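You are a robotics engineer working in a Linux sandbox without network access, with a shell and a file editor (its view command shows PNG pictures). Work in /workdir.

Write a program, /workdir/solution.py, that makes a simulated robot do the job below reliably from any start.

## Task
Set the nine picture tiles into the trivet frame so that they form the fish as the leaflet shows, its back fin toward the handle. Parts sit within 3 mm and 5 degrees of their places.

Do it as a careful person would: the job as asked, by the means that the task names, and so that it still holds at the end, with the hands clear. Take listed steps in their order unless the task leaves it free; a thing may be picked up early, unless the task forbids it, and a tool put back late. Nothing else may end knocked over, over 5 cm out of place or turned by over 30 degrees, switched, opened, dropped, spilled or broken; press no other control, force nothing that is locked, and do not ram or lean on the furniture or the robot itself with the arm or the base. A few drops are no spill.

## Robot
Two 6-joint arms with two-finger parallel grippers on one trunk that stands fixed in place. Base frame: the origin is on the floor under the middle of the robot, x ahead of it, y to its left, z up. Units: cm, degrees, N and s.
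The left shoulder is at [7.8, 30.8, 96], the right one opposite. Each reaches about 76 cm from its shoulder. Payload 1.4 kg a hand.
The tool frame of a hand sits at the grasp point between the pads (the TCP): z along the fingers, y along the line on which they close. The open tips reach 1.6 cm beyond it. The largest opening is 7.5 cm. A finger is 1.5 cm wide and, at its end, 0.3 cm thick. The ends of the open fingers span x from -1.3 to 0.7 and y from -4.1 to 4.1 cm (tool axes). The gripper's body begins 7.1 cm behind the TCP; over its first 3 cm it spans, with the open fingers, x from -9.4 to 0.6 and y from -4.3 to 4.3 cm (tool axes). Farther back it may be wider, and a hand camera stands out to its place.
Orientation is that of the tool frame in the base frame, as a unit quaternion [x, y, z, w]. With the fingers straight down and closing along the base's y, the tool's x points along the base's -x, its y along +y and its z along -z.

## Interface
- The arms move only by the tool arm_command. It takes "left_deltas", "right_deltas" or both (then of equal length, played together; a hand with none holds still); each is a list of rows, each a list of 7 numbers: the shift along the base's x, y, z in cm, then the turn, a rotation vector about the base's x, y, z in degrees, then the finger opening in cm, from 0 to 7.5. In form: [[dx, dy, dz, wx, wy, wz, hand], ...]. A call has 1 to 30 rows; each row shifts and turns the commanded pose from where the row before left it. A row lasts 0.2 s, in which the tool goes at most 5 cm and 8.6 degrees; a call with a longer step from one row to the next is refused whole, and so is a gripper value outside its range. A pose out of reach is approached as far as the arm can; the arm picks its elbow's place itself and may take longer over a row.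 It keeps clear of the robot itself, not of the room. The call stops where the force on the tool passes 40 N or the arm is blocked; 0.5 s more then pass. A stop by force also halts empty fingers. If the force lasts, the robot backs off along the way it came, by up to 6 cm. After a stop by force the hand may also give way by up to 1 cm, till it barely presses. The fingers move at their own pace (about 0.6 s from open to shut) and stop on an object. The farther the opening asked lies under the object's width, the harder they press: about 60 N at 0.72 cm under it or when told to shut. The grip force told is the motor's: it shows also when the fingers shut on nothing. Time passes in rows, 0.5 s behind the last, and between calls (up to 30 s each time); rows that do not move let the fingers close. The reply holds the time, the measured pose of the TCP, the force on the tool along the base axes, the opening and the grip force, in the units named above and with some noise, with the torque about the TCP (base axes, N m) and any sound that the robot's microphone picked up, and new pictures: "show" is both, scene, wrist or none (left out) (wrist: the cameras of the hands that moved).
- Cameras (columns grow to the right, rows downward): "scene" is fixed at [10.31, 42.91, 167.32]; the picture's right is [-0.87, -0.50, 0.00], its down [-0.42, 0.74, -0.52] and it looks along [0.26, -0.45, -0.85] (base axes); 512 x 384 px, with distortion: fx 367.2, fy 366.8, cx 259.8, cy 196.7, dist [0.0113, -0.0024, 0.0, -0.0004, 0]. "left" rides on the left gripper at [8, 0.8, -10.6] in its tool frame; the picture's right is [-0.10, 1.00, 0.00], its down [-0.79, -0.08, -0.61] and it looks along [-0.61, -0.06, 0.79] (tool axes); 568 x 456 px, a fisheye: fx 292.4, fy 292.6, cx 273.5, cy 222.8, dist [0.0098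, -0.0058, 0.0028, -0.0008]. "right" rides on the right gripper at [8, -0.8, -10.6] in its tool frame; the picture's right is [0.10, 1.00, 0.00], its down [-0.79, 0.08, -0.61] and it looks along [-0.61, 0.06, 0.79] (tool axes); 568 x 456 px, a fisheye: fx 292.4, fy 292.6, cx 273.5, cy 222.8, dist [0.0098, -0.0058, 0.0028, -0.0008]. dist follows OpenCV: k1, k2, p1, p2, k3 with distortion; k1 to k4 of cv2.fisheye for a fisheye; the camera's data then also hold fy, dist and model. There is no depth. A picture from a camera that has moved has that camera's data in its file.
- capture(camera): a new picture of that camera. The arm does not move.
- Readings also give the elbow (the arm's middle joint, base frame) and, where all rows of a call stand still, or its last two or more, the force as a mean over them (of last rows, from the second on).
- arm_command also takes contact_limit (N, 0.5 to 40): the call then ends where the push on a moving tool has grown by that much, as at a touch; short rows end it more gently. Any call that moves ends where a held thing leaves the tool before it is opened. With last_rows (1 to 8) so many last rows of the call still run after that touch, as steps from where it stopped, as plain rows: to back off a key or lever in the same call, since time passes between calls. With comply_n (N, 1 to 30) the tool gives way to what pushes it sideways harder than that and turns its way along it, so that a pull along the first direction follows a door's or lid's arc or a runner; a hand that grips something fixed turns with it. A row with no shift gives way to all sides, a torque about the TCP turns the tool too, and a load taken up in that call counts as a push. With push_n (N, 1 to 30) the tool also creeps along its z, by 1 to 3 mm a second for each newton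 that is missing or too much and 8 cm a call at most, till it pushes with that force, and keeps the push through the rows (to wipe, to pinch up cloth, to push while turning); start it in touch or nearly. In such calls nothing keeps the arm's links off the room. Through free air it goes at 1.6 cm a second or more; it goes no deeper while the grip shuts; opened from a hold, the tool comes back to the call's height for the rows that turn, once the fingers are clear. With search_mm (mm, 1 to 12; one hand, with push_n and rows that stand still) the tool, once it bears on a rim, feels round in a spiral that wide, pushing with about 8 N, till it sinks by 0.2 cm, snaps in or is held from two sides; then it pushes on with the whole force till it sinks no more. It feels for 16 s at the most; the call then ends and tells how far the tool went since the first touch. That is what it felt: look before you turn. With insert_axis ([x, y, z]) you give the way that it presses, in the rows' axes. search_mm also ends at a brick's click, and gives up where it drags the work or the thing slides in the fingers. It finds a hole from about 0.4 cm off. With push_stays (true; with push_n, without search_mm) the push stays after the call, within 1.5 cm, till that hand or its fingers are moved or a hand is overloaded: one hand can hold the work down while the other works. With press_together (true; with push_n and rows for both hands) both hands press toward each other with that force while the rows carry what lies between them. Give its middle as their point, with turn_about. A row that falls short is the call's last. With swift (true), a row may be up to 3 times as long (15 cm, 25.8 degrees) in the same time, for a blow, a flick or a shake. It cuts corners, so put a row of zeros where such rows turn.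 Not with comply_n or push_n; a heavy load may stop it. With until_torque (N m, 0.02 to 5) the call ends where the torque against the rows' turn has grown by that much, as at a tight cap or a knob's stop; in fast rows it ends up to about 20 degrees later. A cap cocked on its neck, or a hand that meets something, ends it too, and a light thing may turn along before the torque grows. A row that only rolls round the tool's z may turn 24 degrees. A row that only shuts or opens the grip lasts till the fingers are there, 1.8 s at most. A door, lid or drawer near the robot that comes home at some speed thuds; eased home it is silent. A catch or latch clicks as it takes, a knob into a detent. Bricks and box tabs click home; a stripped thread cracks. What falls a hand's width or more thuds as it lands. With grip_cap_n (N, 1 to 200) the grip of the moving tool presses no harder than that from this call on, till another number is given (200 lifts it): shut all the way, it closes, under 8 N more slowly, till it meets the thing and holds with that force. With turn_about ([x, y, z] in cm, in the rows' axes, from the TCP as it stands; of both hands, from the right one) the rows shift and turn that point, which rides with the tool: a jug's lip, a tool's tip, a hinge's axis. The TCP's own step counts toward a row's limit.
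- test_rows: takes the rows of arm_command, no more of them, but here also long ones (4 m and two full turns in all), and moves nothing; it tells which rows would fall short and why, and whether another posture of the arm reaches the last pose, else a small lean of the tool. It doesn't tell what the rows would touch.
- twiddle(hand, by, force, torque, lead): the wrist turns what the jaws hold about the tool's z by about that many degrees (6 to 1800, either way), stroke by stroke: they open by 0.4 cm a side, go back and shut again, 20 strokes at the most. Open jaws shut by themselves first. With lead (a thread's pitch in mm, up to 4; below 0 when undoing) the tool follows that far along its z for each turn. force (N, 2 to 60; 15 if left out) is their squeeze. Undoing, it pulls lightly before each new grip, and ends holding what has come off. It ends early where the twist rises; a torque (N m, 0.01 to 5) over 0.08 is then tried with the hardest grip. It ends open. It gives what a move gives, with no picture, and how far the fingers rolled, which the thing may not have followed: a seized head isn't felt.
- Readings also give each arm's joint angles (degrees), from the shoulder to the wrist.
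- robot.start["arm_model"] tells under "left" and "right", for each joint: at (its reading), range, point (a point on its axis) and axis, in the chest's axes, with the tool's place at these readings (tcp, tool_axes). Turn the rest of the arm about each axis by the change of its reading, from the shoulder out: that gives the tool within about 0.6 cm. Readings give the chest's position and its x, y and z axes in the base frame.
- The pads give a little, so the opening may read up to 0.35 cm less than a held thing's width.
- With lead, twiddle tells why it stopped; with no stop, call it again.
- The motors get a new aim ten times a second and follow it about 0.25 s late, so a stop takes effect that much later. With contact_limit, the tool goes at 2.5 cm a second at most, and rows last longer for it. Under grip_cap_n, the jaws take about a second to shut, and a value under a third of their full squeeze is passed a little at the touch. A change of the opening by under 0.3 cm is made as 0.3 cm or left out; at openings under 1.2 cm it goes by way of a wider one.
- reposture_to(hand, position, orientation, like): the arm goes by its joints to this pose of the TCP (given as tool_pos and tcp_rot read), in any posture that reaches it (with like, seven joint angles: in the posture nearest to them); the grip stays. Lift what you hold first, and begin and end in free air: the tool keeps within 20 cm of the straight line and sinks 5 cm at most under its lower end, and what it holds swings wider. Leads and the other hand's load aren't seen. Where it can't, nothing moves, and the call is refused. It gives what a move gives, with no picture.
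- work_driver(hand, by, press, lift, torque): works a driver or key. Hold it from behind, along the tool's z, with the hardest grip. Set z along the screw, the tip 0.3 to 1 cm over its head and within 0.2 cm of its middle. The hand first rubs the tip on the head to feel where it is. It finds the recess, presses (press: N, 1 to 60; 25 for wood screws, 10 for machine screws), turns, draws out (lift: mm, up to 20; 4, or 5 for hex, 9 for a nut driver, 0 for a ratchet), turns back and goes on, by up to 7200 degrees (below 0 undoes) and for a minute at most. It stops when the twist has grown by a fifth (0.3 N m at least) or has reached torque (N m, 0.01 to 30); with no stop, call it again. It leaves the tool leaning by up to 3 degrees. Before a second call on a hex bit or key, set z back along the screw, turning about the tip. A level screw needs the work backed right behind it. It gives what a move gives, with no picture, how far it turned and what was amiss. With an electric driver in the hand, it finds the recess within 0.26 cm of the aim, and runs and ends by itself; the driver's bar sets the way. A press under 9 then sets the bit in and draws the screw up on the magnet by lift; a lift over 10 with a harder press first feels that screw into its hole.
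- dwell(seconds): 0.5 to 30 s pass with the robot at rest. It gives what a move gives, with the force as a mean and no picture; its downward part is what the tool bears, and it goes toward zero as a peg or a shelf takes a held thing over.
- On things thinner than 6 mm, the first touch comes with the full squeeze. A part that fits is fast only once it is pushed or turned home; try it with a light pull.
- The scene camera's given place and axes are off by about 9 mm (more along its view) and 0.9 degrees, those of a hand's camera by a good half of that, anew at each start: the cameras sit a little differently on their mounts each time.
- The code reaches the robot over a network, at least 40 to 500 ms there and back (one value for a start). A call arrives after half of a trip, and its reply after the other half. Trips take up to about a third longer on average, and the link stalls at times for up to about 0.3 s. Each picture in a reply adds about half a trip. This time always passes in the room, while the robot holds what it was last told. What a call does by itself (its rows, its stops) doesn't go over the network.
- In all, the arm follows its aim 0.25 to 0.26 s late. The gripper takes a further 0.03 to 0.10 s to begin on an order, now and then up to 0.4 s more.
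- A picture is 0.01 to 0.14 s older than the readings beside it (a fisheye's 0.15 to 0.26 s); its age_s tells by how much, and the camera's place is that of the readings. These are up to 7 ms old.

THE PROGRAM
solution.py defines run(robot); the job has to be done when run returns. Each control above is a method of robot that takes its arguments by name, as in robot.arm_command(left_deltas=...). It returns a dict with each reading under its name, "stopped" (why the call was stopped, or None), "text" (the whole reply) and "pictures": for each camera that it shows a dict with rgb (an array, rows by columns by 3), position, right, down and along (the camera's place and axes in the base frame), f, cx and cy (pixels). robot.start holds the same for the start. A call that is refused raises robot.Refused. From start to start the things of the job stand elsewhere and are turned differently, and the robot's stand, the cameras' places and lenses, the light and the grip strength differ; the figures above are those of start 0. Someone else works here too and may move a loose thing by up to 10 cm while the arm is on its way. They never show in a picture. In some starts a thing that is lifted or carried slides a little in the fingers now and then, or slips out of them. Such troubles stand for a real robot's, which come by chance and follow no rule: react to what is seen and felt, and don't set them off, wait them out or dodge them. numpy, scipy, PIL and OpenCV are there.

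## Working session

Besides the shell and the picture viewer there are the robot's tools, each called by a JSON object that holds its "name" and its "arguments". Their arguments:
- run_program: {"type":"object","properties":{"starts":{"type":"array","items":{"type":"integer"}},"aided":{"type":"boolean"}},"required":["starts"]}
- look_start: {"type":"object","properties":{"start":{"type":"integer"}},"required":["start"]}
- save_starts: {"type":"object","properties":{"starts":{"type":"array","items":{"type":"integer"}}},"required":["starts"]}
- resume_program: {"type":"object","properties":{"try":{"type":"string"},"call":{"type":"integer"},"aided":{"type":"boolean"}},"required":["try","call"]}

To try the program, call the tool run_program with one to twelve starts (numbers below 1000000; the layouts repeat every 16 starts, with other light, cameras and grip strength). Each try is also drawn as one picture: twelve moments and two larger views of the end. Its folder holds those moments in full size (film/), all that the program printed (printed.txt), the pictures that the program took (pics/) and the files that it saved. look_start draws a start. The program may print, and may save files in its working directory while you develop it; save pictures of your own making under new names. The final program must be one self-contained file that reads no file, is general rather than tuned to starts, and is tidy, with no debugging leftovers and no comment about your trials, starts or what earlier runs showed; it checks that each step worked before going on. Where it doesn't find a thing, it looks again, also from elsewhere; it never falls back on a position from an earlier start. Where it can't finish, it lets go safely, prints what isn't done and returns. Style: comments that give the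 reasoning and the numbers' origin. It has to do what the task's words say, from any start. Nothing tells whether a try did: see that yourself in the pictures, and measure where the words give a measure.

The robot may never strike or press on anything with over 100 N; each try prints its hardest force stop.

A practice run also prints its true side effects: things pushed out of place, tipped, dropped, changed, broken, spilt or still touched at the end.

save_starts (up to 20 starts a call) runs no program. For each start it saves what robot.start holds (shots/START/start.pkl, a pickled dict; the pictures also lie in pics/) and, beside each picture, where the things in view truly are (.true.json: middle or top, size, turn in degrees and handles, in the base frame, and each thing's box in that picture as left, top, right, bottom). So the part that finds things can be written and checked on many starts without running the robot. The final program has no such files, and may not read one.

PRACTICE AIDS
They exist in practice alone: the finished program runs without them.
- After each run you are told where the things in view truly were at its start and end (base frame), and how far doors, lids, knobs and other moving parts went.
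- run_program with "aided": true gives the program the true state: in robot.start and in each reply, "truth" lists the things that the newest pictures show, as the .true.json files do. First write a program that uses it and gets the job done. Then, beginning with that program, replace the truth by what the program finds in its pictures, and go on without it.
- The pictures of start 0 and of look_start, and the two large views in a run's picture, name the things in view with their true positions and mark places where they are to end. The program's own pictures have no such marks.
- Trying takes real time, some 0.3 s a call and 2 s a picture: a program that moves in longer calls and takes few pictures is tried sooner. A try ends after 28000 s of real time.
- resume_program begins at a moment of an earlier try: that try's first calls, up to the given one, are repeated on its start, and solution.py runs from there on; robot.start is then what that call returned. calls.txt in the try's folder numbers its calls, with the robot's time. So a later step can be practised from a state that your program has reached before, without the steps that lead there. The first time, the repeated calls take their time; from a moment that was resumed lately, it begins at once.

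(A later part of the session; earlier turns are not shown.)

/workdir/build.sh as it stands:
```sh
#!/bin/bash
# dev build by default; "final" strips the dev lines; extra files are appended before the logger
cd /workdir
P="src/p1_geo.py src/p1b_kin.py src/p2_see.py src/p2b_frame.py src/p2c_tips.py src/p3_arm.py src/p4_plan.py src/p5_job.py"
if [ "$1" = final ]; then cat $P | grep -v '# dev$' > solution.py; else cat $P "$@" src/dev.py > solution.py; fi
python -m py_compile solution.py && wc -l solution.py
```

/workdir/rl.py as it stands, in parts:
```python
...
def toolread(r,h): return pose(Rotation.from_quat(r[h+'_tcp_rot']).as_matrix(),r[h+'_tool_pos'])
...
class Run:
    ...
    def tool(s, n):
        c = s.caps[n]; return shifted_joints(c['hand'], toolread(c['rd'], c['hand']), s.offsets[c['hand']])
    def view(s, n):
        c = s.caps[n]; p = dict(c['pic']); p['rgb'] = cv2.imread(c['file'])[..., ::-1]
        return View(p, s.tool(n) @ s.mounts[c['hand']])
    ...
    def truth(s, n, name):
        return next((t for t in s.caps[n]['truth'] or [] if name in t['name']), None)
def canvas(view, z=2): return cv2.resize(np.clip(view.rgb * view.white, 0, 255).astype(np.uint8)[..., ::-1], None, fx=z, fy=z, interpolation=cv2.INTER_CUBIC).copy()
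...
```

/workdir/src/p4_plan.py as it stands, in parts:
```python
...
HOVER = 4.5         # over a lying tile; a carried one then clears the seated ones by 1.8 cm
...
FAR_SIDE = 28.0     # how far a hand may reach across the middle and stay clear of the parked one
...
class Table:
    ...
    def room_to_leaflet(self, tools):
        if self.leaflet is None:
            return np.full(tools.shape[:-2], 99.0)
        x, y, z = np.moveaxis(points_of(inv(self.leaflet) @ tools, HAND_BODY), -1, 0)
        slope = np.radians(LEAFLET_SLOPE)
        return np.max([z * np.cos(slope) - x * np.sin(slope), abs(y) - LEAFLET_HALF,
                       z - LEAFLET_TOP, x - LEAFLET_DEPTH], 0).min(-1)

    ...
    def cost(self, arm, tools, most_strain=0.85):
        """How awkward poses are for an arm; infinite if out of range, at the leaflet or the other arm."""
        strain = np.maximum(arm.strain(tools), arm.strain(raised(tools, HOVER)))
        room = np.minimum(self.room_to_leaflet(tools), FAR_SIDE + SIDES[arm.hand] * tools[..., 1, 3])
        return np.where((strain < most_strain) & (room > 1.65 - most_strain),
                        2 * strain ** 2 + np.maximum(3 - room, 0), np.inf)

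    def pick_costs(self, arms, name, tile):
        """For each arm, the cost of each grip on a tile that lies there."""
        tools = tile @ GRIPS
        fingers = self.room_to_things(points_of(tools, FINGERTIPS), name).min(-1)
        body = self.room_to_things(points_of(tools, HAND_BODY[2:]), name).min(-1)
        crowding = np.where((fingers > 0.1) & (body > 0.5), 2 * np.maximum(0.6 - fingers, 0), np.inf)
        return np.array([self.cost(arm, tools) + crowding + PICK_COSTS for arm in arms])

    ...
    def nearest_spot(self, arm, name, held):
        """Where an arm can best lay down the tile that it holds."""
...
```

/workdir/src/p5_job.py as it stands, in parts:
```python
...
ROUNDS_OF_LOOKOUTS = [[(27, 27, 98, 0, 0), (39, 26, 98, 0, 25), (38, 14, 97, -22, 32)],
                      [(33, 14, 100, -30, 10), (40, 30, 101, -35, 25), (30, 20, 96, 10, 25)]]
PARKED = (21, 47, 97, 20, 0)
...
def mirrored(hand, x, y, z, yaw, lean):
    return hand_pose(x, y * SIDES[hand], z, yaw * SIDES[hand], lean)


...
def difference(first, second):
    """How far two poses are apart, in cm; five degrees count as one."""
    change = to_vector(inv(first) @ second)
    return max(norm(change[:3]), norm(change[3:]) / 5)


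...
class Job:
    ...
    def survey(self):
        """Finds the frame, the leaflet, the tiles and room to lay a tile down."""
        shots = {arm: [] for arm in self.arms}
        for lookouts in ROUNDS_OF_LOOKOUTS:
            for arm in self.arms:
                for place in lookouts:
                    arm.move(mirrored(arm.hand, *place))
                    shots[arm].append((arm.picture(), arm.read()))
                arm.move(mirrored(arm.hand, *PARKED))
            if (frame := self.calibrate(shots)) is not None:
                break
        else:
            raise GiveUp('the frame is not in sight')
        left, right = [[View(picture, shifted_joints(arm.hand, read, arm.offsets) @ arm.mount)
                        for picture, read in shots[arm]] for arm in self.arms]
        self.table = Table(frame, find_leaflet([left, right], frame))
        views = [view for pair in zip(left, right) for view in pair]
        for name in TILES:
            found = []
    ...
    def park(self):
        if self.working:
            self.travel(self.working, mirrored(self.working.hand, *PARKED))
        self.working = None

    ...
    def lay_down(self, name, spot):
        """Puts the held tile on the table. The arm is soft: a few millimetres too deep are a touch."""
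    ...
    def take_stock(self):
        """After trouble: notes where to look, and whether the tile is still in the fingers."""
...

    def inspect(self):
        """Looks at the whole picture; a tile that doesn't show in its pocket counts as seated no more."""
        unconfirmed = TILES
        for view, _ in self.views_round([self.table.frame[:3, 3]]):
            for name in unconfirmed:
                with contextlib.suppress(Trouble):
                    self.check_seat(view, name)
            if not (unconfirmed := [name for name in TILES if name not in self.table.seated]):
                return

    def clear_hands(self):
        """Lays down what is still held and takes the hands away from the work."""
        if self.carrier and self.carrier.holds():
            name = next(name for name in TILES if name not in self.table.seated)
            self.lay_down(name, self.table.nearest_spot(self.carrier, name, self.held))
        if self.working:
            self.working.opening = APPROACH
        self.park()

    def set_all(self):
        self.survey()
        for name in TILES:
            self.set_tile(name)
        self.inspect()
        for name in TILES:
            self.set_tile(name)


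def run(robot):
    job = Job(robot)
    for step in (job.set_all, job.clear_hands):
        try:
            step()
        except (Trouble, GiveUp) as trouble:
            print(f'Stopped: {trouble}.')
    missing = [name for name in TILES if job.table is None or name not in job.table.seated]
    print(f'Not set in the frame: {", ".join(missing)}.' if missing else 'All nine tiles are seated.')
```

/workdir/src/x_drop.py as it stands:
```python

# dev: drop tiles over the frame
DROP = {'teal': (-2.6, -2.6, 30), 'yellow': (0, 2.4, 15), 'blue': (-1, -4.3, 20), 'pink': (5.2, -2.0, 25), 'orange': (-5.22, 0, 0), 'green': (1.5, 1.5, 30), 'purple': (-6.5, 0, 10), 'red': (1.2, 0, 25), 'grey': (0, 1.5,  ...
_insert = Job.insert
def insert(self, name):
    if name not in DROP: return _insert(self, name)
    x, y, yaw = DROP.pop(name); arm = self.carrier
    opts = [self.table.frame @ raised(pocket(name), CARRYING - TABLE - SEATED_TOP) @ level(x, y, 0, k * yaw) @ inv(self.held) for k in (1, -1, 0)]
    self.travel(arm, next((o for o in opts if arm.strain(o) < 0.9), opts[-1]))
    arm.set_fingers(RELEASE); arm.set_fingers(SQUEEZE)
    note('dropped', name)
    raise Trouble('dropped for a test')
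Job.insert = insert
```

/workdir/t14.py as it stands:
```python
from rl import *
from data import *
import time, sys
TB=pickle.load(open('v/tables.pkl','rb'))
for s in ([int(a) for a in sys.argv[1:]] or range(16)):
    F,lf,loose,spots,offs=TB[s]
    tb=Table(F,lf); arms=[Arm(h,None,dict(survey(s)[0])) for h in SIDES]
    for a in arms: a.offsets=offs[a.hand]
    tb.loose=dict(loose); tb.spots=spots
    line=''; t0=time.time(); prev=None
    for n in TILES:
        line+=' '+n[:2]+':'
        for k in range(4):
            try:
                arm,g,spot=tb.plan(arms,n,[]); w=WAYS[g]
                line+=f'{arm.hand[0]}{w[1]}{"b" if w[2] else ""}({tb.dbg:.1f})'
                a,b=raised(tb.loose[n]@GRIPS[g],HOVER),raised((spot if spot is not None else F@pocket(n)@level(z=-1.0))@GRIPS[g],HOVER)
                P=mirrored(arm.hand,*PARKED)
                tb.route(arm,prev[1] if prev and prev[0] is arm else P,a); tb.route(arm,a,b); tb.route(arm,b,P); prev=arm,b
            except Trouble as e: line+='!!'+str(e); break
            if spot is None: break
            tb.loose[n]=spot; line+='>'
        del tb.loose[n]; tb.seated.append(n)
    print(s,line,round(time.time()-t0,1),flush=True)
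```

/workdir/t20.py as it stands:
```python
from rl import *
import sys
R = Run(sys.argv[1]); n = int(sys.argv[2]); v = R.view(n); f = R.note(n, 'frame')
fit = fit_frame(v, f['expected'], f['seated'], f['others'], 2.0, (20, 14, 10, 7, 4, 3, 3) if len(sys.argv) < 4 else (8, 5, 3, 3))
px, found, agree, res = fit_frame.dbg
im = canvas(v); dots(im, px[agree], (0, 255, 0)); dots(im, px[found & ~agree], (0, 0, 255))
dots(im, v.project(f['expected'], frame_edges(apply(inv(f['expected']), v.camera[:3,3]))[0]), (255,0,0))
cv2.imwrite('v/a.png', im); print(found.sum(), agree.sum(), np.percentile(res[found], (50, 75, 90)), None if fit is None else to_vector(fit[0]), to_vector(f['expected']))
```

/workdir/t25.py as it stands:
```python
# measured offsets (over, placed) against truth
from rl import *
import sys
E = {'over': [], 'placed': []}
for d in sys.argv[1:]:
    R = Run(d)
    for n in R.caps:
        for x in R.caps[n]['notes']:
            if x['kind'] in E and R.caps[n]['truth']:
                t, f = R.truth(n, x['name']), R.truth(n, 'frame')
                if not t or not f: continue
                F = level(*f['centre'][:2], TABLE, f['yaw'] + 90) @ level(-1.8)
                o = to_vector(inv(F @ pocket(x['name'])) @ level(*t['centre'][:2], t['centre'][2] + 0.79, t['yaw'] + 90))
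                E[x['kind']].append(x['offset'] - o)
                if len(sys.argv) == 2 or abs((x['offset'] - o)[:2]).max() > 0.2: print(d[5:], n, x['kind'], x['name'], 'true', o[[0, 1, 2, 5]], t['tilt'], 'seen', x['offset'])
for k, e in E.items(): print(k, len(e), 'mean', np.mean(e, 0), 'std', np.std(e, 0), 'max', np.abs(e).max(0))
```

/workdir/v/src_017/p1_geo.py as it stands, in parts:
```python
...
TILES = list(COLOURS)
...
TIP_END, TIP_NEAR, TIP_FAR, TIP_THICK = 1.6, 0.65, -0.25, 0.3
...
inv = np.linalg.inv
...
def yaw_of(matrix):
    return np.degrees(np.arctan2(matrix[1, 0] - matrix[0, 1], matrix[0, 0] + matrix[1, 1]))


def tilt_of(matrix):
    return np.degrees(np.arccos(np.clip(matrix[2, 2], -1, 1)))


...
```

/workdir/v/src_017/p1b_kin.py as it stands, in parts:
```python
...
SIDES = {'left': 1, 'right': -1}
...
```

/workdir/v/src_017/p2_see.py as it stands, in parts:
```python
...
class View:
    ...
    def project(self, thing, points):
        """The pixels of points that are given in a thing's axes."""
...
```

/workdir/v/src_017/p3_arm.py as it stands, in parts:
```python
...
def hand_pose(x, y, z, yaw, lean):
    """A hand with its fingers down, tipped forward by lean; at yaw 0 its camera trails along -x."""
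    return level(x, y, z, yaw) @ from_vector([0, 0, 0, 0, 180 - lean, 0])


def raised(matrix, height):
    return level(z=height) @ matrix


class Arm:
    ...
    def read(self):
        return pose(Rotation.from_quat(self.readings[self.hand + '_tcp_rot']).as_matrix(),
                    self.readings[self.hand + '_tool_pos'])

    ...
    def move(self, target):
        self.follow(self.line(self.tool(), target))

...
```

```bash
cd /workdir && python - <<'EOF'
from rl import *
for s in range(16):
    r=pickle.load(open(f'shots/{s}/start.pkl','rb'))
    print(s,[ (np.round(r[h+'_tool_pos']).tolist(), round(yaw_of(toolread(r,h)@inv(hand_pose(0,0,0,0,0)))), round(180-tilt_of(toolread(r,h)))) for h in SIDES], r['left_opening'])
EOF
python - <<'EOF'
p='/workdir/src/p4_plan.py'; s=open(p).read()
a=s.index("        strain = np.maximum(arm.strain(tools), arm.strain(raised(tools, HOVER)))"); b=s.index("    def pick_costs")
s=s[:a]+'''        costs, usable = np.full(tools.shape[:-2], np.inf), arm.strain(tools) < most_strain
        tools = tools[usable]
        strain = np.maximum(arm.strain(tools), arm.strain(raised(tools, HOVER)))
        room = np.minimum(self.room_to_leaflet(tools), FAR_SIDE + SIDES[arm.hand] * tools[:, 1, 3])
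        costs[usable] = np.where((strain < most_strain) & (room > 1.65 - most_strain),
                                 2 * strain ** 2 + np.maximum(3 - room, 0), np.inf)
        return costs

'''+s[b:]
open(p,'w').write(s)
EOF
cd /workdir; export OMP_NUM_THREADS=1 OPENBLAS_NUM_THREADS=1; python -m cProfile -s tottime t14.py 0 | head -24 | cut -c1-160
```

```text
0 [([29.0, 42.0, 100.0], 0, 1), ([23.0, -50.0, 97.0], 0, 1)] 7.49
1 [([27.0, 6.0, 97.0], 0, 1), ([31.0, -25.0, 103.0], 0, 1)] 7.5
2 [([29.0, 41.0, 97.0], 0, 1), ([22.0, -51.0, 97.0], 0, 1)] 7.49
3 [([33.0, 9.0, 97.0], 0, 1), ([30.0, -15.0, 97.0], 0, 0)] 7.52
4 [([33.0, 22.0, 99.0], 0, 0), ([27.0, -6.0, 101.0], 0, 0)] 7.5
5 [([31.0, 12.0, 97.0], 0, 0), ([25.0, -48.0, 99.0], 0, 1)] 7.49
6 [([26.0, 7.0, 101.0], 0, 1), ([30.0, -15.0, 97.0], 0, 0)] 7.5
7 [([28.0, 44.0, 97.0], 0, 1), ([28.0, -17.0, 101.0], 0, 0)] 7.5
8 [([27.0, 1.0, 97.0], 0, 1), ([27.0, -28.0, 102.0], 0, 1)] 7.5
9 [([26.0, 47.0, 97.0], 0, 1), ([30.0, -15.0, 100.0], 0, 0)] 7.5
10 [([27.0, 6.0, 97.0], 0, 1), ([21.0, -51.0, 97.0], 0, 1)] 7.51
11 [([25.0, 48.0, 97.0], 0, 1), ([28.0, -45.0, 102.0], 0, 1)] 7.5
12 [([32.0, 9.0, 97.0], 0, 0), ([28.0, -18.0, 101.0], 0, 1)] 7.5
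13 [([29.0, 42.0, 97.0], 0, 1), ([28.0, -18.0, 101.0], 0, 0)] 7.52
14 [([30.0, 26.0, 101.0], 0, 1), ([27.0, -3.0, 97.0], -1, 0)] 7.49
15 [([29.0, 42.0, 97.0], 0, 1), ([31.0, -25.0, 101.0], 0, 1)] 7.5
0  te:r20(1.5) ye:l25(3.2)>r15(0.4) bl:l45b(4.6)>r5(0.1) pi:r0(2.2)>r10(0.2) or:l0(2.2)>r0(0.0) gr:r15(0.4) pu:r0(2.0)>r0(0.0) re:l15(0.9) gr:r0(0.5) 15.6
         828938 function calls (810745 primitive calls) in 17.094 seconds

   Ordered by: internal time

   ncalls  tottime  percall  cumtime  percall filename:lineno(function)
      354    4.433    0.013    5.183    0.015 p1b_kin.py:18(joints_of)
      198    3.365    0.017    3.366    0.017 p4_plan.py:37(points_of)
     1764    3.081    0.002    3.081    0.002 {method 'reduce' of 'numpy.ufunc' objects}
       14    1.703    0.122   15.468    1.105 p4_plan.py:145(plan)
      370    0.695    0.002    0.696    0.002 shape_base.py:380(stack)
      312    0.605    0.002    6.296    0.020 p3_arm.py:45(strain)
      160    0.539    0.003    6.509    0.041 p4_plan.py:56(room_to_leaflet)
    25547    0.249    0.000    0.477    0.000 p1_geo.py:93(level)
       76    0.230    0.003   13.106    0.172 p4_plan.py:72(cost)
      860    0.173    0.000    0.173    0.000 {method 'astype' of 'numpy.ndarray' objects}
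    26825    0.107    0.000    0.238    0.000 p1_geo.py:87(pose)
      528    0.105    0.000    0.105    0.000 {built-in method marshal.loads}
      104    0.098    0.001    0.102    0.001 p3_arm.py:15(raised)
    26869    0.094    0.000    0.131    0.000 _twodim_base_impl.py:176(eye)
    98/95    0.091    0.001    0.098    0.001 {built-in method _imp.create_dynamic}
        5    0.076    0.015    0.545    0.109 p4_plan.py:102(free_spots)
      454    0.068    0.000    0.068    0.000 {built-in method builtins.abs}
      708    0.060    0.000    0.060    0.000 _methods.py:98(_clip)
```

```bash
cd /workdir && python - <<'EOF'
p='src/p5_job.py'; s=open(p).read()
s=s.replace('''        shots = {arm: [] for arm in self.arms}
        for lookouts in ROUNDS_OF_LOOKOUTS:
            for arm in self.arms:
                for place in lookouts:
                    arm.move(mirrored(arm.hand, *place))
''','''        shots = {arm: [] for arm in self.arms}
        for arm in self.arms:
            arm.move(mirrored(arm.hand, *PARKED))
        for lookouts in ROUNDS_OF_LOOKOUTS:
            for arm in self.arms:
                for place in lookouts:
                    with contextlib.suppress(Trouble):      # a picture from short of it serves as well
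                        arm.move(mirrored(arm.hand, *place))
''')
a=s.index("    def clear_hands(self):"); b=s.index("    def set_all(self):")
s=s[:a]+'''    def clear_hands(self):
        """Lays down what is still held and takes the hands away from the work."""
        for _ in range(5):
            try:
                if self.carrier:
                    name = self.missing()[0]
                    self.lay_down(name, self.table.nearest_spot(self.carrier, name, self.held))
                self.park()
                return
            except Trouble as trouble:
                print(f'Clearing the hands: {trouble}.')
                self.take_stock()

'''+s[b:]
s=s.replace('''    def inspect(self):''','''    def missing(self):
        return [name for name in TILES if self.table is None or name not in self.table.seated]

    def inspect(self):''')
s=s.replace("if not (unconfirmed := [name for name in TILES if name not in self.table.seated]):","if not (unconfirmed := self.missing()):")
a=s.index("def run(robot):")
s=s[:a]+'''def run(robot):
    job = Job(robot)
    try:
        job.set_all()
    except (Trouble, GiveUp) as trouble:
        print(f'Giving up: {trouble}.')
    job.clear_hands()
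    print(f'Not set in the frame: {", ".join(job.missing())}.' if job.missing() else 'All nine tiles are seated.')
'''
open(p,'w').write(s)
EOF
./build.sh src/x_drop.py
```

```text
1498 solution.py
```

{"name": "run_program", "arguments": {"starts": [4], "aided": true}}

```text
start 4: the program ran to its end; ended at 629 s after 416 calls; force stops 0; side effects: none; picture: runs/019_start4/film.png
truly, at the start (base frame, cm): teal picture tile middle [51.1, -17.2, 75.7], turned 0.0 degrees; yellow picture tile middle [47.8, 31.3, 75.7], turned -24.0 degrees; blue picture tile middle [21.8, 27.2, 75.7], turned -44.0 degrees; pink picture tile middle [34.2, -17.0, 75.7], turned -106.0 degrees; orange picture tile middle [36.9, 27.7, 75.7], turned -170.0 degrees; green picture tile middle [46.3, -6.1, 75.7], turned 82.0 degrees; purple picture tile middle [23.5, -10.2, 75.7], turned -98.0 degrees; red picture tile middle [43.3, 39.5, 75.7], turned -161.0 degrees; grey picture tile middle [31.6, -2.8, 75.7], turned -9.0 degrees; trivet frame middle [37.8, 12.0, 75.8], turned -90.0 degrees; leaflet middle [63.6, 12.3, 88.3], turned -87.0 degrees
truly, at the end (base frame, cm): teal picture tile middle [41.6, 17.2, 76.7], turned -91.0 degrees; yellow picture tile middle [41.5, 12.0, 76.7], turned -91.0 degrees; blue picture tile middle [41.5, 6.8, 76.7], turned -91.0 degrees; pink picture tile middle [36.4, 17.2, 76.7], turned -91.0 degrees; orange picture tile middle [31.0, 12.1, 76.7], turned -91.0 degrees; green picture tile middle [46.3, -6.1, 75.7], turned 82.0 degrees; purple picture tile middle [23.5, -10.2, 75.7], turned -98.0 degrees; red picture tile middle [43.3, 39.5, 75.7], turned -161.0 degrees; grey picture tile middle [31.6, -2.8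, 75.7], turned -9.0 degrees; trivet frame middle [38.1, 12.0, 75.8], turned -91.0 degrees
truly, parts that move: spares box back clip turns from 0 (shut) to 120 (open) degrees: 0 at the start, 0 to 0 on the way, 0 at the end
Setting the teal tile: dropped for a test.
Setting the yellow tile: dropped for a test.
Setting the blue tile: dropped for a test.
Setting the pink tile: dropped for a test.
Setting the pink tile: the frame is not where it was.
Setting the pink tile: the frame is not where it was.
Setting the pink tile: the frame is not where it was.
Setting the orange tile: dropped for a test.
Setting the orange tile: no hand can take the orange tile to its place.
Setting the orange tile: no hand can take the orange tile to its place.
Setting the orange tile: no hand can take the orange tile to its place.
Setting the orange tile: no hand can take the orange tile to its place.
Setting the orange tile: no hand can take the orange tile to its place.
Setting the orange tile: no hand can take the orange tile to its place.
Setting the orange tile: no hand can take the orange tile to its place.
Setting the orange tile: no hand can take the orange tile to its place.
Setting the orange tile: no hand can take the orange tile to its place.
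Setting the orange tile: no hand can take the orange tile to its place.
Setting the orange tile: no hand can take the orange tile to its place.
Setting the orange tile: no hand can take the orange tile to its place.
Setting the orange tile: no hand can take the orange tile to its place.
Setting the orange tile: no hand can take the orange tile to its place.
Giving up: the orange tile could not be set.
Not set in the frame: orange, green, purple, red, grey.
```

```bash
cd /workdir && cat > brief.py <<'EOF'
# the story of a run: plans, grips, placements, with the truth of the present tile
from rl import *
import sys
R=Run(sys.argv[1]); a,b=(int(sys.argv[2]),int(sys.argv[3])) if len(sys.argv)>3 else (0,9999)
n=0; cur=None; last=None
def P(m): return None if m is None else np.r_[m[:3,3],yaw_of(m),tilt_of(m)].round(1)
for e in R.L:
    if e['kind']=='call':
        n=e['n']
        if a<=n<=b and e['reply'].get('stopped'): print(n,'STOP',e['reply']['stopped'][:80])
        continue
    if not a<=n<=b: continue
    k=e['kind']
    if k=='plan': cur=e['name']; print(n,'plan',cur,e['hand'],e['way'],P(e['spot']))
    elif k in('dropped',): print(n,k,e['name'])
    elif k=='nudge': print(n,k,e['name'],e['hand'],e['way'],P(e['edge']),round(e['out'],2))
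    elif k=='placed': print(n,k,e['name'],e['offset'],e['sits'],e['why'])
    elif k=='frame' and e['fit'] is None: print(n,'no frame',e['agree'],e['found'])
    elif k=='tile' and e['name']==cur and (e['tile'] is None or difference(e['tile'],e['expected'])>1 or e['match']<0.6):
        t=R.truth(n,cur); print(n,'  tile',cur,round(e['match'],2),P(e['tile']),'true',t and (t['centre'],t['yaw']+90,t['tilt']))
EOF
python brief.py runs/019_start4 0 300 | cut -c1-200
```

```text
23 plan teal right (180, 0, 0.0) [  39.4   -5.5   76.5 -150.     0. ]
43 plan teal left (0, 0, 0.0) None
60 dropped teal
64   tile teal 0.75 [38.3 16.  78.4 22.2  4.7] true ([38.7, 14.8, 77.2], 21.0, 0)
64 plan teal left (270, 0, 0.0) None
98 placed teal [-0.09  0.14  0.26  2.31  0.    0.04] False [ 0.35  0.17 16.33]
101 placed teal [-0.18 -0.04  0.28 -0.24  2.21 -0.23] False [ 0.38  0.1  17.22]
101 nudge teal left (0, 0, 0.0) [ -2.4  -0.1   0.  180.    0. ] 0.24
118 placed teal [-0.01 -0.03  0.13 -0.02  0.81  0.08] True [ 0.16  0.06 17.62]
118 plan yellow left (0, 0, 0.0) None
138 dropped yellow
142   tile yellow 0.92 [41.3 14.  78.8 28.4 20.4] true ([41.6, 13.3, 77.8], 29.0, 20)
142 plan yellow left (270, 5, 0.0) None
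182 placed yellow [ 0.03  0.06  0.06  0.58 -0.74  0.36] True [ 0.12  0.05 16.45]
182 plan blue left (0, 0, 0.0) None
197 dropped blue
201   tile blue 0.0 None true ([41.0, 1.5, 76.9], 18.0, 24)
201   tile blue 0.8 [41.2  1.8 77.8 16.8 23.4] true ([41.0, 1.5, 76.9], 18.0, 24)
201 plan blue right (90, 15, 0.0) None
233 placed blue [ 0.01 -0.15  0.05  0.58  0.27  0.16] True [ 0.08  0.13 16.18]
233 plan pink left (0, 25, 0.0) None
237   tile pink 0.95 [ 34.9 -16.7  77.4 -14.5   1. ] true ([34.2, -17.0, 75.7], -16.0, 0)
252 dropped pink
256   tile pink 0.94 [40.7 16.3 79.  24.2  2.6] true ([41.0, 15.0, 78.2], 24.0, 0)
256 plan pink left (270, 0, 0.0) None
284 no frame 89 101
```

```bash
cd /workdir && python brief.py runs/019_start4 280 380 | cut -c1-200; python t25.py runs/019_start4 | grep placed;  python t20.py runs/019_start4 284
```

```text
284 no frame 89 101
301 no frame 99 118
318 no frame 101 135
327 plan pink left (90, 0, 0.0) None
355 placed pink [ 0.02  0.03 -0.03 -1.64 -0.64 -0.35] True [ 0.06  0.05 16.34]
355 plan orange left (0, 0, 0.0) None
372 dropped orange
376   tile orange 0.92 [30.8 13.2 77.5  0.6  6.2] true ([31.0, 12.1, 76.7], -1.0, 0)
379   tile orange 0.95 [30.7 13.2 77.4  0.3  2.4] true ([31.0, 12.1, 76.7], -1.0, 0)
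019_start4 98 placed teal true [-0.12 -0.02 -0.01  0.  ] 0 seen [-0.09  0.14  0.26  2.31  0.    0.04]
019_start4 101 placed teal true [-0.12 -0.02 -0.01  0.  ] 0 seen [-0.18 -0.04  0.28 -0.24  2.21 -0.23]
019_start4 118 placed teal true [-0.01  0.04 -0.01  0.  ] 0 seen [-0.01 -0.03  0.13 -0.02  0.81  0.08]
019_start4 182 placed yellow true [-0.02  0.06 -0.01  0.  ] 0 seen [ 0.03  0.06  0.06  0.58 -0.74  0.36]
019_start4 233 placed blue true [ 0.07  0.08 -0.01  0.  ] 0 seen [ 0.01 -0.15  0.05  0.58  0.27  0.16]
019_start4 355 placed pink true [ 0.01  0.05 -0.01  0.  ] 0 seen [ 0.02  0.03 -0.03 -1.64 -0.64 -0.35]
placed 6 mean [-0.   -0.03  0.13  0.26  0.32  0.01] std [0.04 0.11 0.11 1.18 1.   0.24] max [0.06 0.23 0.29 2.31 2.21 0.36]
214 133 [0.58 1.29 2.01] None [35.93 12.59 75.27  0.06  0.19  0.02]
```

View /workdir/v/a.png

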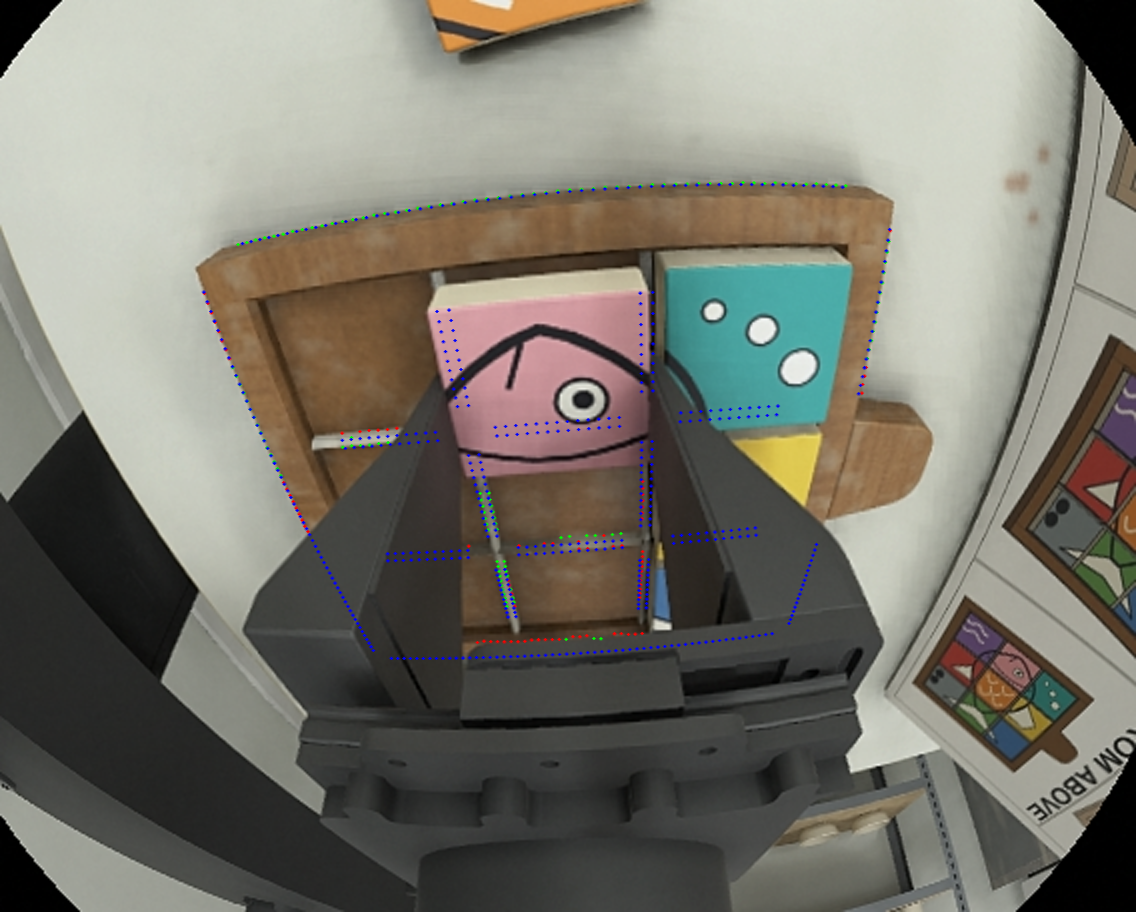

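```bash
cd /workdir && cat > t30.py <<'EOF'
from rl import *
from scipy.optimize import minimize
S=[]
for d,h in (('runs/019_start4','left'),('runs/017_start3','right')):
    R=Run(d)
    for o in (7.5,6.3,4.7):
        ns=[n for n,c in R.caps.items() if c['hand']==h and abs(c['rd'][h+'_opening']-o)<0.1]
        vs=[R.view(n) for n in ns]
        m=np.percentile([v.rgb.max(-1) for v in vs],90,axis=0)<0.5
        S.append((vs[0],R.tool(ns[0]),o,m))
def mask(v,tool,o,p):
    x1,x2,w,z1,z2,bx,by=p
    m=np.zeros(v.rgb.shape[:2],np.uint8)
    def fill(pts):
        pts=np.array(pts,float); t=np.linspace(0,1,6)[:,None,None,None]
        px=v.project(tool,(pts[:,None]*t+pts[None]*(1-t)).reshape(-1,3))
        cv2.fillConvexPoly(m,cv2.convexHull(np.round(px*8).astype(np.int32)),1,cv2.LINE_8,3)
    for s in(-1,1):
        fill([(x,s*(o/2+y),z) for x,y,z in ((TIP_NEAR,0,TIP_END),(TIP_FAR,0,TIP_END),(TIP_NEAR,TIP_THICK,TIP_END),(x1,w,z1),(x2,0,z2),(x1,0,z1),(x1,w,-7.1),(x1,0,-7.1))])
    fill([(x,s*by,z) for s in(-1,1) for x,z in((bx,-7.1),(bx,-10.5))])
    return m
def cost(p): 
    return sum(((mask(v,t,o,p)>0)!=m)[:345,90:480].sum() for v,t,o,m in S)/len(S)
p=np.array([2.0,-2,2,-5.5,-5,2.8,4.3])
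for k in range(3):
    r=minimize(cost,p,method='Nelder-Mead',options=dict(initial_simplex=np.vstack([p,p+0.5*np.eye(7)]),maxfev=500)); p=r.x; print(p,r.fun)
ims=[]
for v,t,o,m in S:
    im=canvas(v,1); cs,_=cv2.findContours(mask(v,t,o,p),cv2.RETR_LIST,cv2.CHAIN_APPROX_NONE); cv2.drawContours(im,cs,-1,(0,0,255),1); ims.append(im[130:])
cv2.imwrite('v/a.png',np.vstack([np.hstack(ims[:3]),np.hstack(ims[3:])]))
EOF
export OMP_NUM_THREADS=1 OPENBLAS_NUM_THREADS=1; python t30.py
```

```text
[-0.44 -3.12  2.99 -4.09 -2.38  1.61  4.18] 3849.6666666666665
[ 1.44 -3.68  1.85 -6.44 -3.58  1.65  3.86] 3027.8333333333335
[ 1.42 -3.8   1.81 -6.11 -3.61  1.7   3.58] 2943.3333333333335
```

View /workdir/v/a.png

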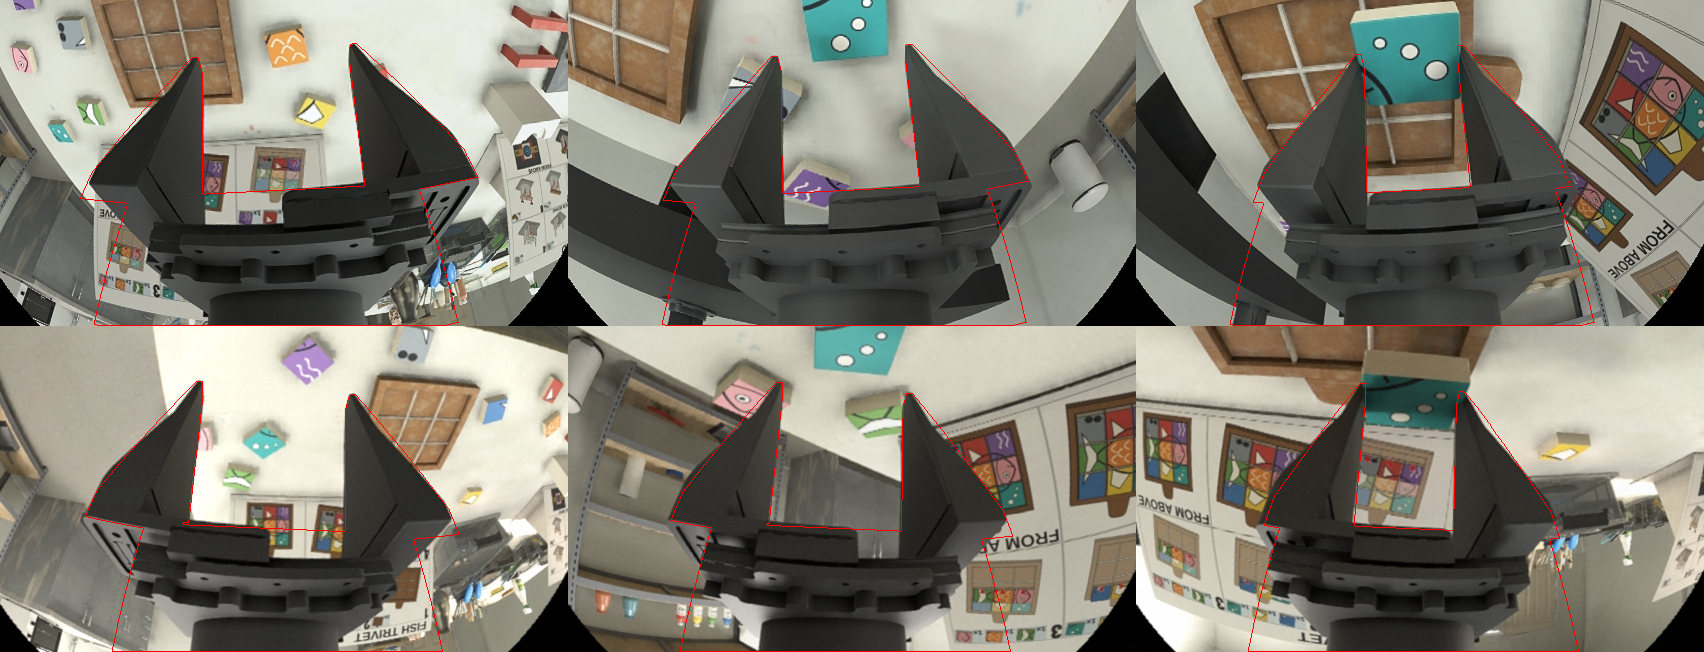

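```bash
cd /workdir && cat build.sh && wc -l src/*.py && cat src/p1_geo.py src/p1b_kin.py
```

```text
#!/bin/bash
# dev build by default; "final" strips the dev lines; extra files are appended before the logger
cd /workdir
P="src/p1_geo.py src/p1b_kin.py src/p2_see.py src/p2b_frame.py src/p2c_tips.py src/p3_arm.py src/p4_plan.py src/p5_job.py"
if [ "$1" = final ]; then cat $P | grep -v '# dev$' > solution.py; else cat $P "$@" src/dev.py > solution.py; fi
python -m py_compile solution.py && wc -l solution.py
   22 src/dev.py
  125 src/p1_geo.py
   79 src/p1b_kin.py
  278 src/p2_see.py
  103 src/p2b_frame.py
   60 src/p2c_tips.py
  136 src/p3_arm.py
  174 src/p4_plan.py
  508 src/p5_job.py
   13 src/x_drop.py
   14 src/x_offset.py
 1512 total
"""Set the nine picture tiles into the trivet frame so that they form the fish.

The arms' readings are a centimetre and some degrees off, the pockets forgive two
millimetres. So the readings only bring a hand near. From there on everything is measured
in that hand's own camera: the fingertips, the tile (by its printed drawing) and the frame
(by its outline and ribs). The gap between seated tiles is too narrow for a finger, so a
tile is gripped by its upper edge, lined up just over its pocket and let go.

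Units are cm, degrees and N. A pose is a 4x4 matrix in the base frame.
"""
import contextlib
import itertools

import cv2
import numpy as np
from scipy import fft
from scipy.interpolate import CubicSpline
from scipy.ndimage import gaussian_filter1d
from scipy.optimize import least_squares
from scipy.spatial.distance import cdist
from scipy.spatial.transform import Rotation

# ---------------------------------------------------------------------------- the things
TABLE = 75.0                  # height of the table top
HALF, THICK = 2.375, 1.5      # a tile is 4.75 wide and 1.5 thick; its pose is that of its top face
# The frame's pose: the middle of its grid at table height, x toward the handle.
# Its measures were taken from close pictures.
FRAME_HALF, RIM_INSIDE, RIM_TOP = 9.05, 7.85, 1.7
HANDLE_END, HANDLE_HALF = 12.6, 2.1
PITCH, FLOOR = 5.22, 1.0      # distance between pockets, height of their floors
RIB_HALF, RIB_EAVES, RIB_TOP = 0.16, 1.31, 1.51     # a rib is a brown wall with a pale roof
SEATED_TOP = FLOOR + THICK

# The tiles in the leaflet's order: row by row from the handle, left to right. A tile's x
# points up in its picture, so a seated tile has the frame's axes. Colours are shares of the
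# table's white, which takes exposure and colour cast out of them.
COLOURS = {
    'teal': (0.38, 0.80, 0.82), 'yellow': (1.00, 0.90, 0.36), 'blue': (0.42, 0.64, 0.90),
    'pink': (1.05, 0.88, 0.95), 'orange': (1.04, 0.71, 0.36), 'green': (0.61, 0.82, 0.50),
    'purple': (0.70, 0.57, 0.89), 'red': (0.93, 0.40, 0.37), 'grey': (0.73, 0.76, 0.81)}
TILES = list(COLOURS)
DARK_INK, WHITE_INK = 0.26, 1.08

# The fish is one square drawing, cut into the nine tiles. It was traced from close pictures,
# on a canvas of this size; points are (right, down). Fins are white with a dark border.
CANVAS = 14.4
FINS = [[(7.21, 0.99), (8.96, 2.02), (8.66, 4.82), (6.85, 3.87), (5.28, 3.48)],
        [(6.09, 10.75), (7.33, 10.23), (8.35, 9.64), (8.65, 12.99)],
        [(11.16, 6.51), (13.71, 2.94), (12.86, 7.22), (13.75, 11.46), (11.16, 7.93)]]
FIN_BORDER = 0.155
DARK_LINES = [  # width, points: back, belly, root of the tail, gill, mouth
    (0.28, [(0.72, 7.11), (1.37, 5.87), (2.34, 4.77), (3.59, 3.95), (5.14, 3.61), (6.5, 3.96),
            (8.4, 4.72), (9.62, 5.55), (11.01, 6.62)]),
    (0.28, [(0.71, 7.27), (1.37, 8.56), (2.35, 9.64), (3.56, 10.4), (4.97, 10.79), (6.91, 10.4),
            (8.57, 9.56), (9.62, 8.85), (11.02, 7.77)]),
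    (0.25, [(11.09, 6.8), (11.09, 7.63)]),
    (0.15, [(3.65, 4.43), (4.19, 5.64), (4.41, 7.29), (4.17, 8.77), (3.66, 9.99)]),
    (0.13, [(0.88, 7.63), (2.15, 8.08)])]
WHITE_LINES = [  # width, points: five scales, two weeds
    (0.22, [(5.51, 5.28), (6.3, 6.02), (5.52, 6.75)]),
    (0.22, [(5.51, 7.62), (6.3, 8.37), (5.51, 9.09)]),
    (0.22, [(6.82, 6.45), (7.61, 7.19), (6.83, 7.92)]),
    (0.22, [(8.0, 5.42), (8.78, 6.16), (7.99, 6.9)]),
    (0.22, [(7.98, 7.48), (8.77, 8.22), (7.99, 8.95)]),
    (0.27, [(1.17, 11.31), (1.27, 11.7), (0.69, 12.74), (1.24, 13.71), (1.09, 14.28)]),
    (0.27, [(2.49, 11.31), (2.58, 11.72), (2.01, 12.75), (2.55, 13.7), (2.42, 14.27)])]
RINGS = [  # middle, radius, border: three bubbles and the eye
    ((2.89, 1.12), 0.56, 0.08), ((1.71, 2.29), 0.41, 0.08), ((1.11, 3.61), 0.29, 0.08),
    ((2.72, 6.41), 0.62, 0.10)]
SPOTS = [  # middle, half axes: the pupil and two pebbles
    ((2.68, 6.38), (0.26, 0.26)), ((10.65, 13.52), (0.75, 0.6)), ((12.27, 13.64), (0.76, 0.6))]

# The leaflet leans back on its stand. Its pose: the middle of its lower edge, x toward its back.
LEAFLET_HALF, LEAFLET_DEPTH, LEAFLET_TOP, LEAFLET_SLOPE = 21.0, 19.3, 26.5, 62.0
LEAFLET_PICTURES = [  # up the sheet, to the left, half size
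    (19, 13.5, 3.7), (19, 0, 3.7), (19, -13.5, 3.7), (6, 13.5, 3.6), (6.7, 0, 4.7), (6, -13.5, 4.2)]

# A fingertip in the tool's axes: its end, its edges toward and away from the camera, its thickness.
TIP_END, TIP_NEAR, TIP_FAR, TIP_THICK = 1.6, 0.65, -0.25, 0.3


# ------------------------------------------------------------------------------- geometry
inv = np.linalg.inv
norm = np.linalg.norm


def pose(rotation, position):
    matrix = np.eye(4)
    matrix[:3, :3], matrix[:3, 3] = rotation, position
    return matrix


def level(x=0.0, y=0.0, z=0.0, yaw=0.0):
    """A pose that is turned about the upright only."""
    c, s = np.cos(np.radians(yaw)), np.sin(np.radians(yaw))
    return pose([[c, -s, 0], [s, c, 0], [0, 0, 1]], (x, y, z))


def from_vector(vector):
    """The pose of a shift and a rotation vector in degrees."""
    return pose(Rotation.from_rotvec(vector[3:], degrees=True).as_matrix(), vector[:3])


def to_vector(matrix):
    return np.r_[matrix[:3, 3], Rotation.from_matrix(matrix[:3, :3]).as_rotvec(degrees=True)]


def apply(matrix, points):
    return np.asarray(points) @ matrix[:3, :3].T + matrix[:3, 3]


def yaw_of(matrix):
    return np.degrees(np.arctan2(matrix[1, 0] - matrix[0, 1], matrix[0, 0] + matrix[1, 1]))


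def tilt_of(matrix):
    return np.degrees(np.arccos(np.clip(matrix[2, 2], -1, 1)))


def pocket(name):
    """Where that tile belongs, in the frame's axes."""
    row, column = divmod(TILES.index(name), 3)
    return level(PITCH * (1 - row), PITCH * (1 - column), SEATED_TOP)


# ------------------------------------------------------------------------- arm kinematics
# The arms' measures, as robot.start["arm_model"] gives them. The joints are: swivel, shoulder,
# elbow, wrist pitch, wrist yaw and roll. The swivel's axis stands at (6, +-30), the shoulder
# 2 cm out from it and 96 cm high.
SIDES = {'left': 1, 'right': -1}
SHOULDER_OUT, UPPER_ARM, FOREARM, WRIST = 2.0, 26.4, 25.23, 7.37
FOREARM_BEND = np.radians(13.76)
WRIST_TO_TCP = np.array([4.35, 0, 16.7])
JOINT_LOW = np.array([-173, -88, 2, -88, -88, -118])
JOINT_HIGH = np.array([173, 118, 175, 88, 88, 118])
JOINT_DOUBT = np.array([1.3, 0.7, 0.6, 2.0, 1.7, 3.0])     # how far a reading is usually off


def arm_base(hand):
    return np.array([6.0, 30.0 * SIDES[hand], 96.0])


def joints_of(hand, tools):
    """The joint angles (degrees) for poses, and how many cm the arm could still stretch."""
    wrist = tools[..., :3, 3] - tools[..., :3, :3] @ WRIST_TO_TCP - arm_base(hand)
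    swivel = np.arctan2(wrist[..., 1], wrist[..., 0])
    c, s = np.cos(swivel), np.sin(swivel)
    # The tool's x and z: outward in the arm's plane, to its side, and up.
    x, z = [(c * tools[..., 0, k] + s * tools[..., 1, k], c * tools[..., 1, k] - s * tools[..., 0, k],
             tools[..., 2, k]) for k in (0, 2)]
    pitch, side = np.arctan2(z[0], -z[2]), np.arcsin(np.clip(z[1], -1, 1))
    roll = np.arctan2(-x[1], -(x[0] * np.cos(pitch) + x[2] * np.sin(pitch)) * np.cos(side))
    out = np.hypot(wrist[..., 0], wrist[..., 1]) - SHOULDER_OUT - WRIST * np.sin(pitch)
    up = wrist[..., 2] + WRIST * np.cos(pitch)
    spare = UPPER_ARM + FOREARM - np.hypot(out, up)
    span = np.clip(np.hypot(out, up), UPPER_ARM - FOREARM + 0.01, UPPER_ARM + FOREARM - 0.01)
    shoulder = (np.arctan2(out, up)
                - np.arccos((UPPER_ARM ** 2 + span ** 2 - FOREARM ** 2) / (2 * UPPER_ARM * span)))
    elbow = FOREARM_BEND + np.arccos((span ** 2 - UPPER_ARM ** 2 - FOREARM ** 2) / (2 * UPPER_ARM * FOREARM))
    joints = [swivel, shoulder, elbow, np.pi - pitch - shoulder - elbow, side, roll]
    return np.degrees(np.stack(joints, -1)), spare


def tool_of(hand, joints):
    """The pose for joint angles."""
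    swivel, shoulder, elbow, bend, side, roll = np.radians(joints)
    pitch, forearm = np.pi - shoulder - elbow - bend, shoulder + elbow - FOREARM_BEND
    out = SHOULDER_OUT + UPPER_ARM * np.sin(shoulder) + FOREARM * np.sin(forearm) + WRIST * np.sin(pitch)
    up = UPPER_ARM * np.cos(shoulder) + FOREARM * np.cos(forearm) - WRIST * np.cos(pitch)
    z = np.array([np.sin(pitch) * np.cos(side), np.sin(side), -np.cos(pitch) * np.cos(side)])
    ahead = np.array([np.cos(pitch), 0, np.sin(pitch)])
    x = -np.cos(roll) * ahead - np.sin(roll) * np.cross(ahead, z)
    axes = np.column_stack([x, np.cross(z, x), z])
    return level(*arm_base(hand), np.degrees(swivel)) @ pose(axes, (out, 0, up) + axes @ WRIST_TO_TCP)


def shifted_joints(hand, tool, offsets):
    """The pose that results when each joint is turned a little further."""
    return tool_of(hand, joints_of(hand, tool)[0] + offsets)


def fit_joint_offsets(sightings, start):
    """How far each joint truly stands from its reading, and where the frame then lies.

    A sighting is (hand, the tool's pose as read, the frame's pose in the tool's axes, its
    covariance). All of them must show one and the same frame, lying level on the table.
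    """
    # Joints are off by a degree or two; sag and play add about 2 mm and 0.3 degrees to a sighting.
    unexplained = np.diag(np.square([0.2, 0.2, 0.2, 0.3, 0.3, 0.3]))
    scales = [inv(np.linalg.cholesky(covariance + unexplained)) for *_, covariance in sightings]

    def unpack(x):
        return dict(zip(SIDES, x[3:].reshape(2, 6))), level(x[0], x[1], TABLE, x[2])

    def errors(x):
        offsets, frame = unpack(x)
        return np.concatenate([x[3:] / np.tile(JOINT_DOUBT, 2)] + [
            scale @ to_vector(inv(frame) @ shifted_joints(hand, read, offsets[hand]) @ seen)
            for (hand, read, seen, _), scale in zip(sightings, scales)])

    return unpack(least_squares(errors, np.r_[start[:2, 3], yaw_of(start), np.zeros(12)],
                                loss='soft_l1', f_scale=2.0).x)
```

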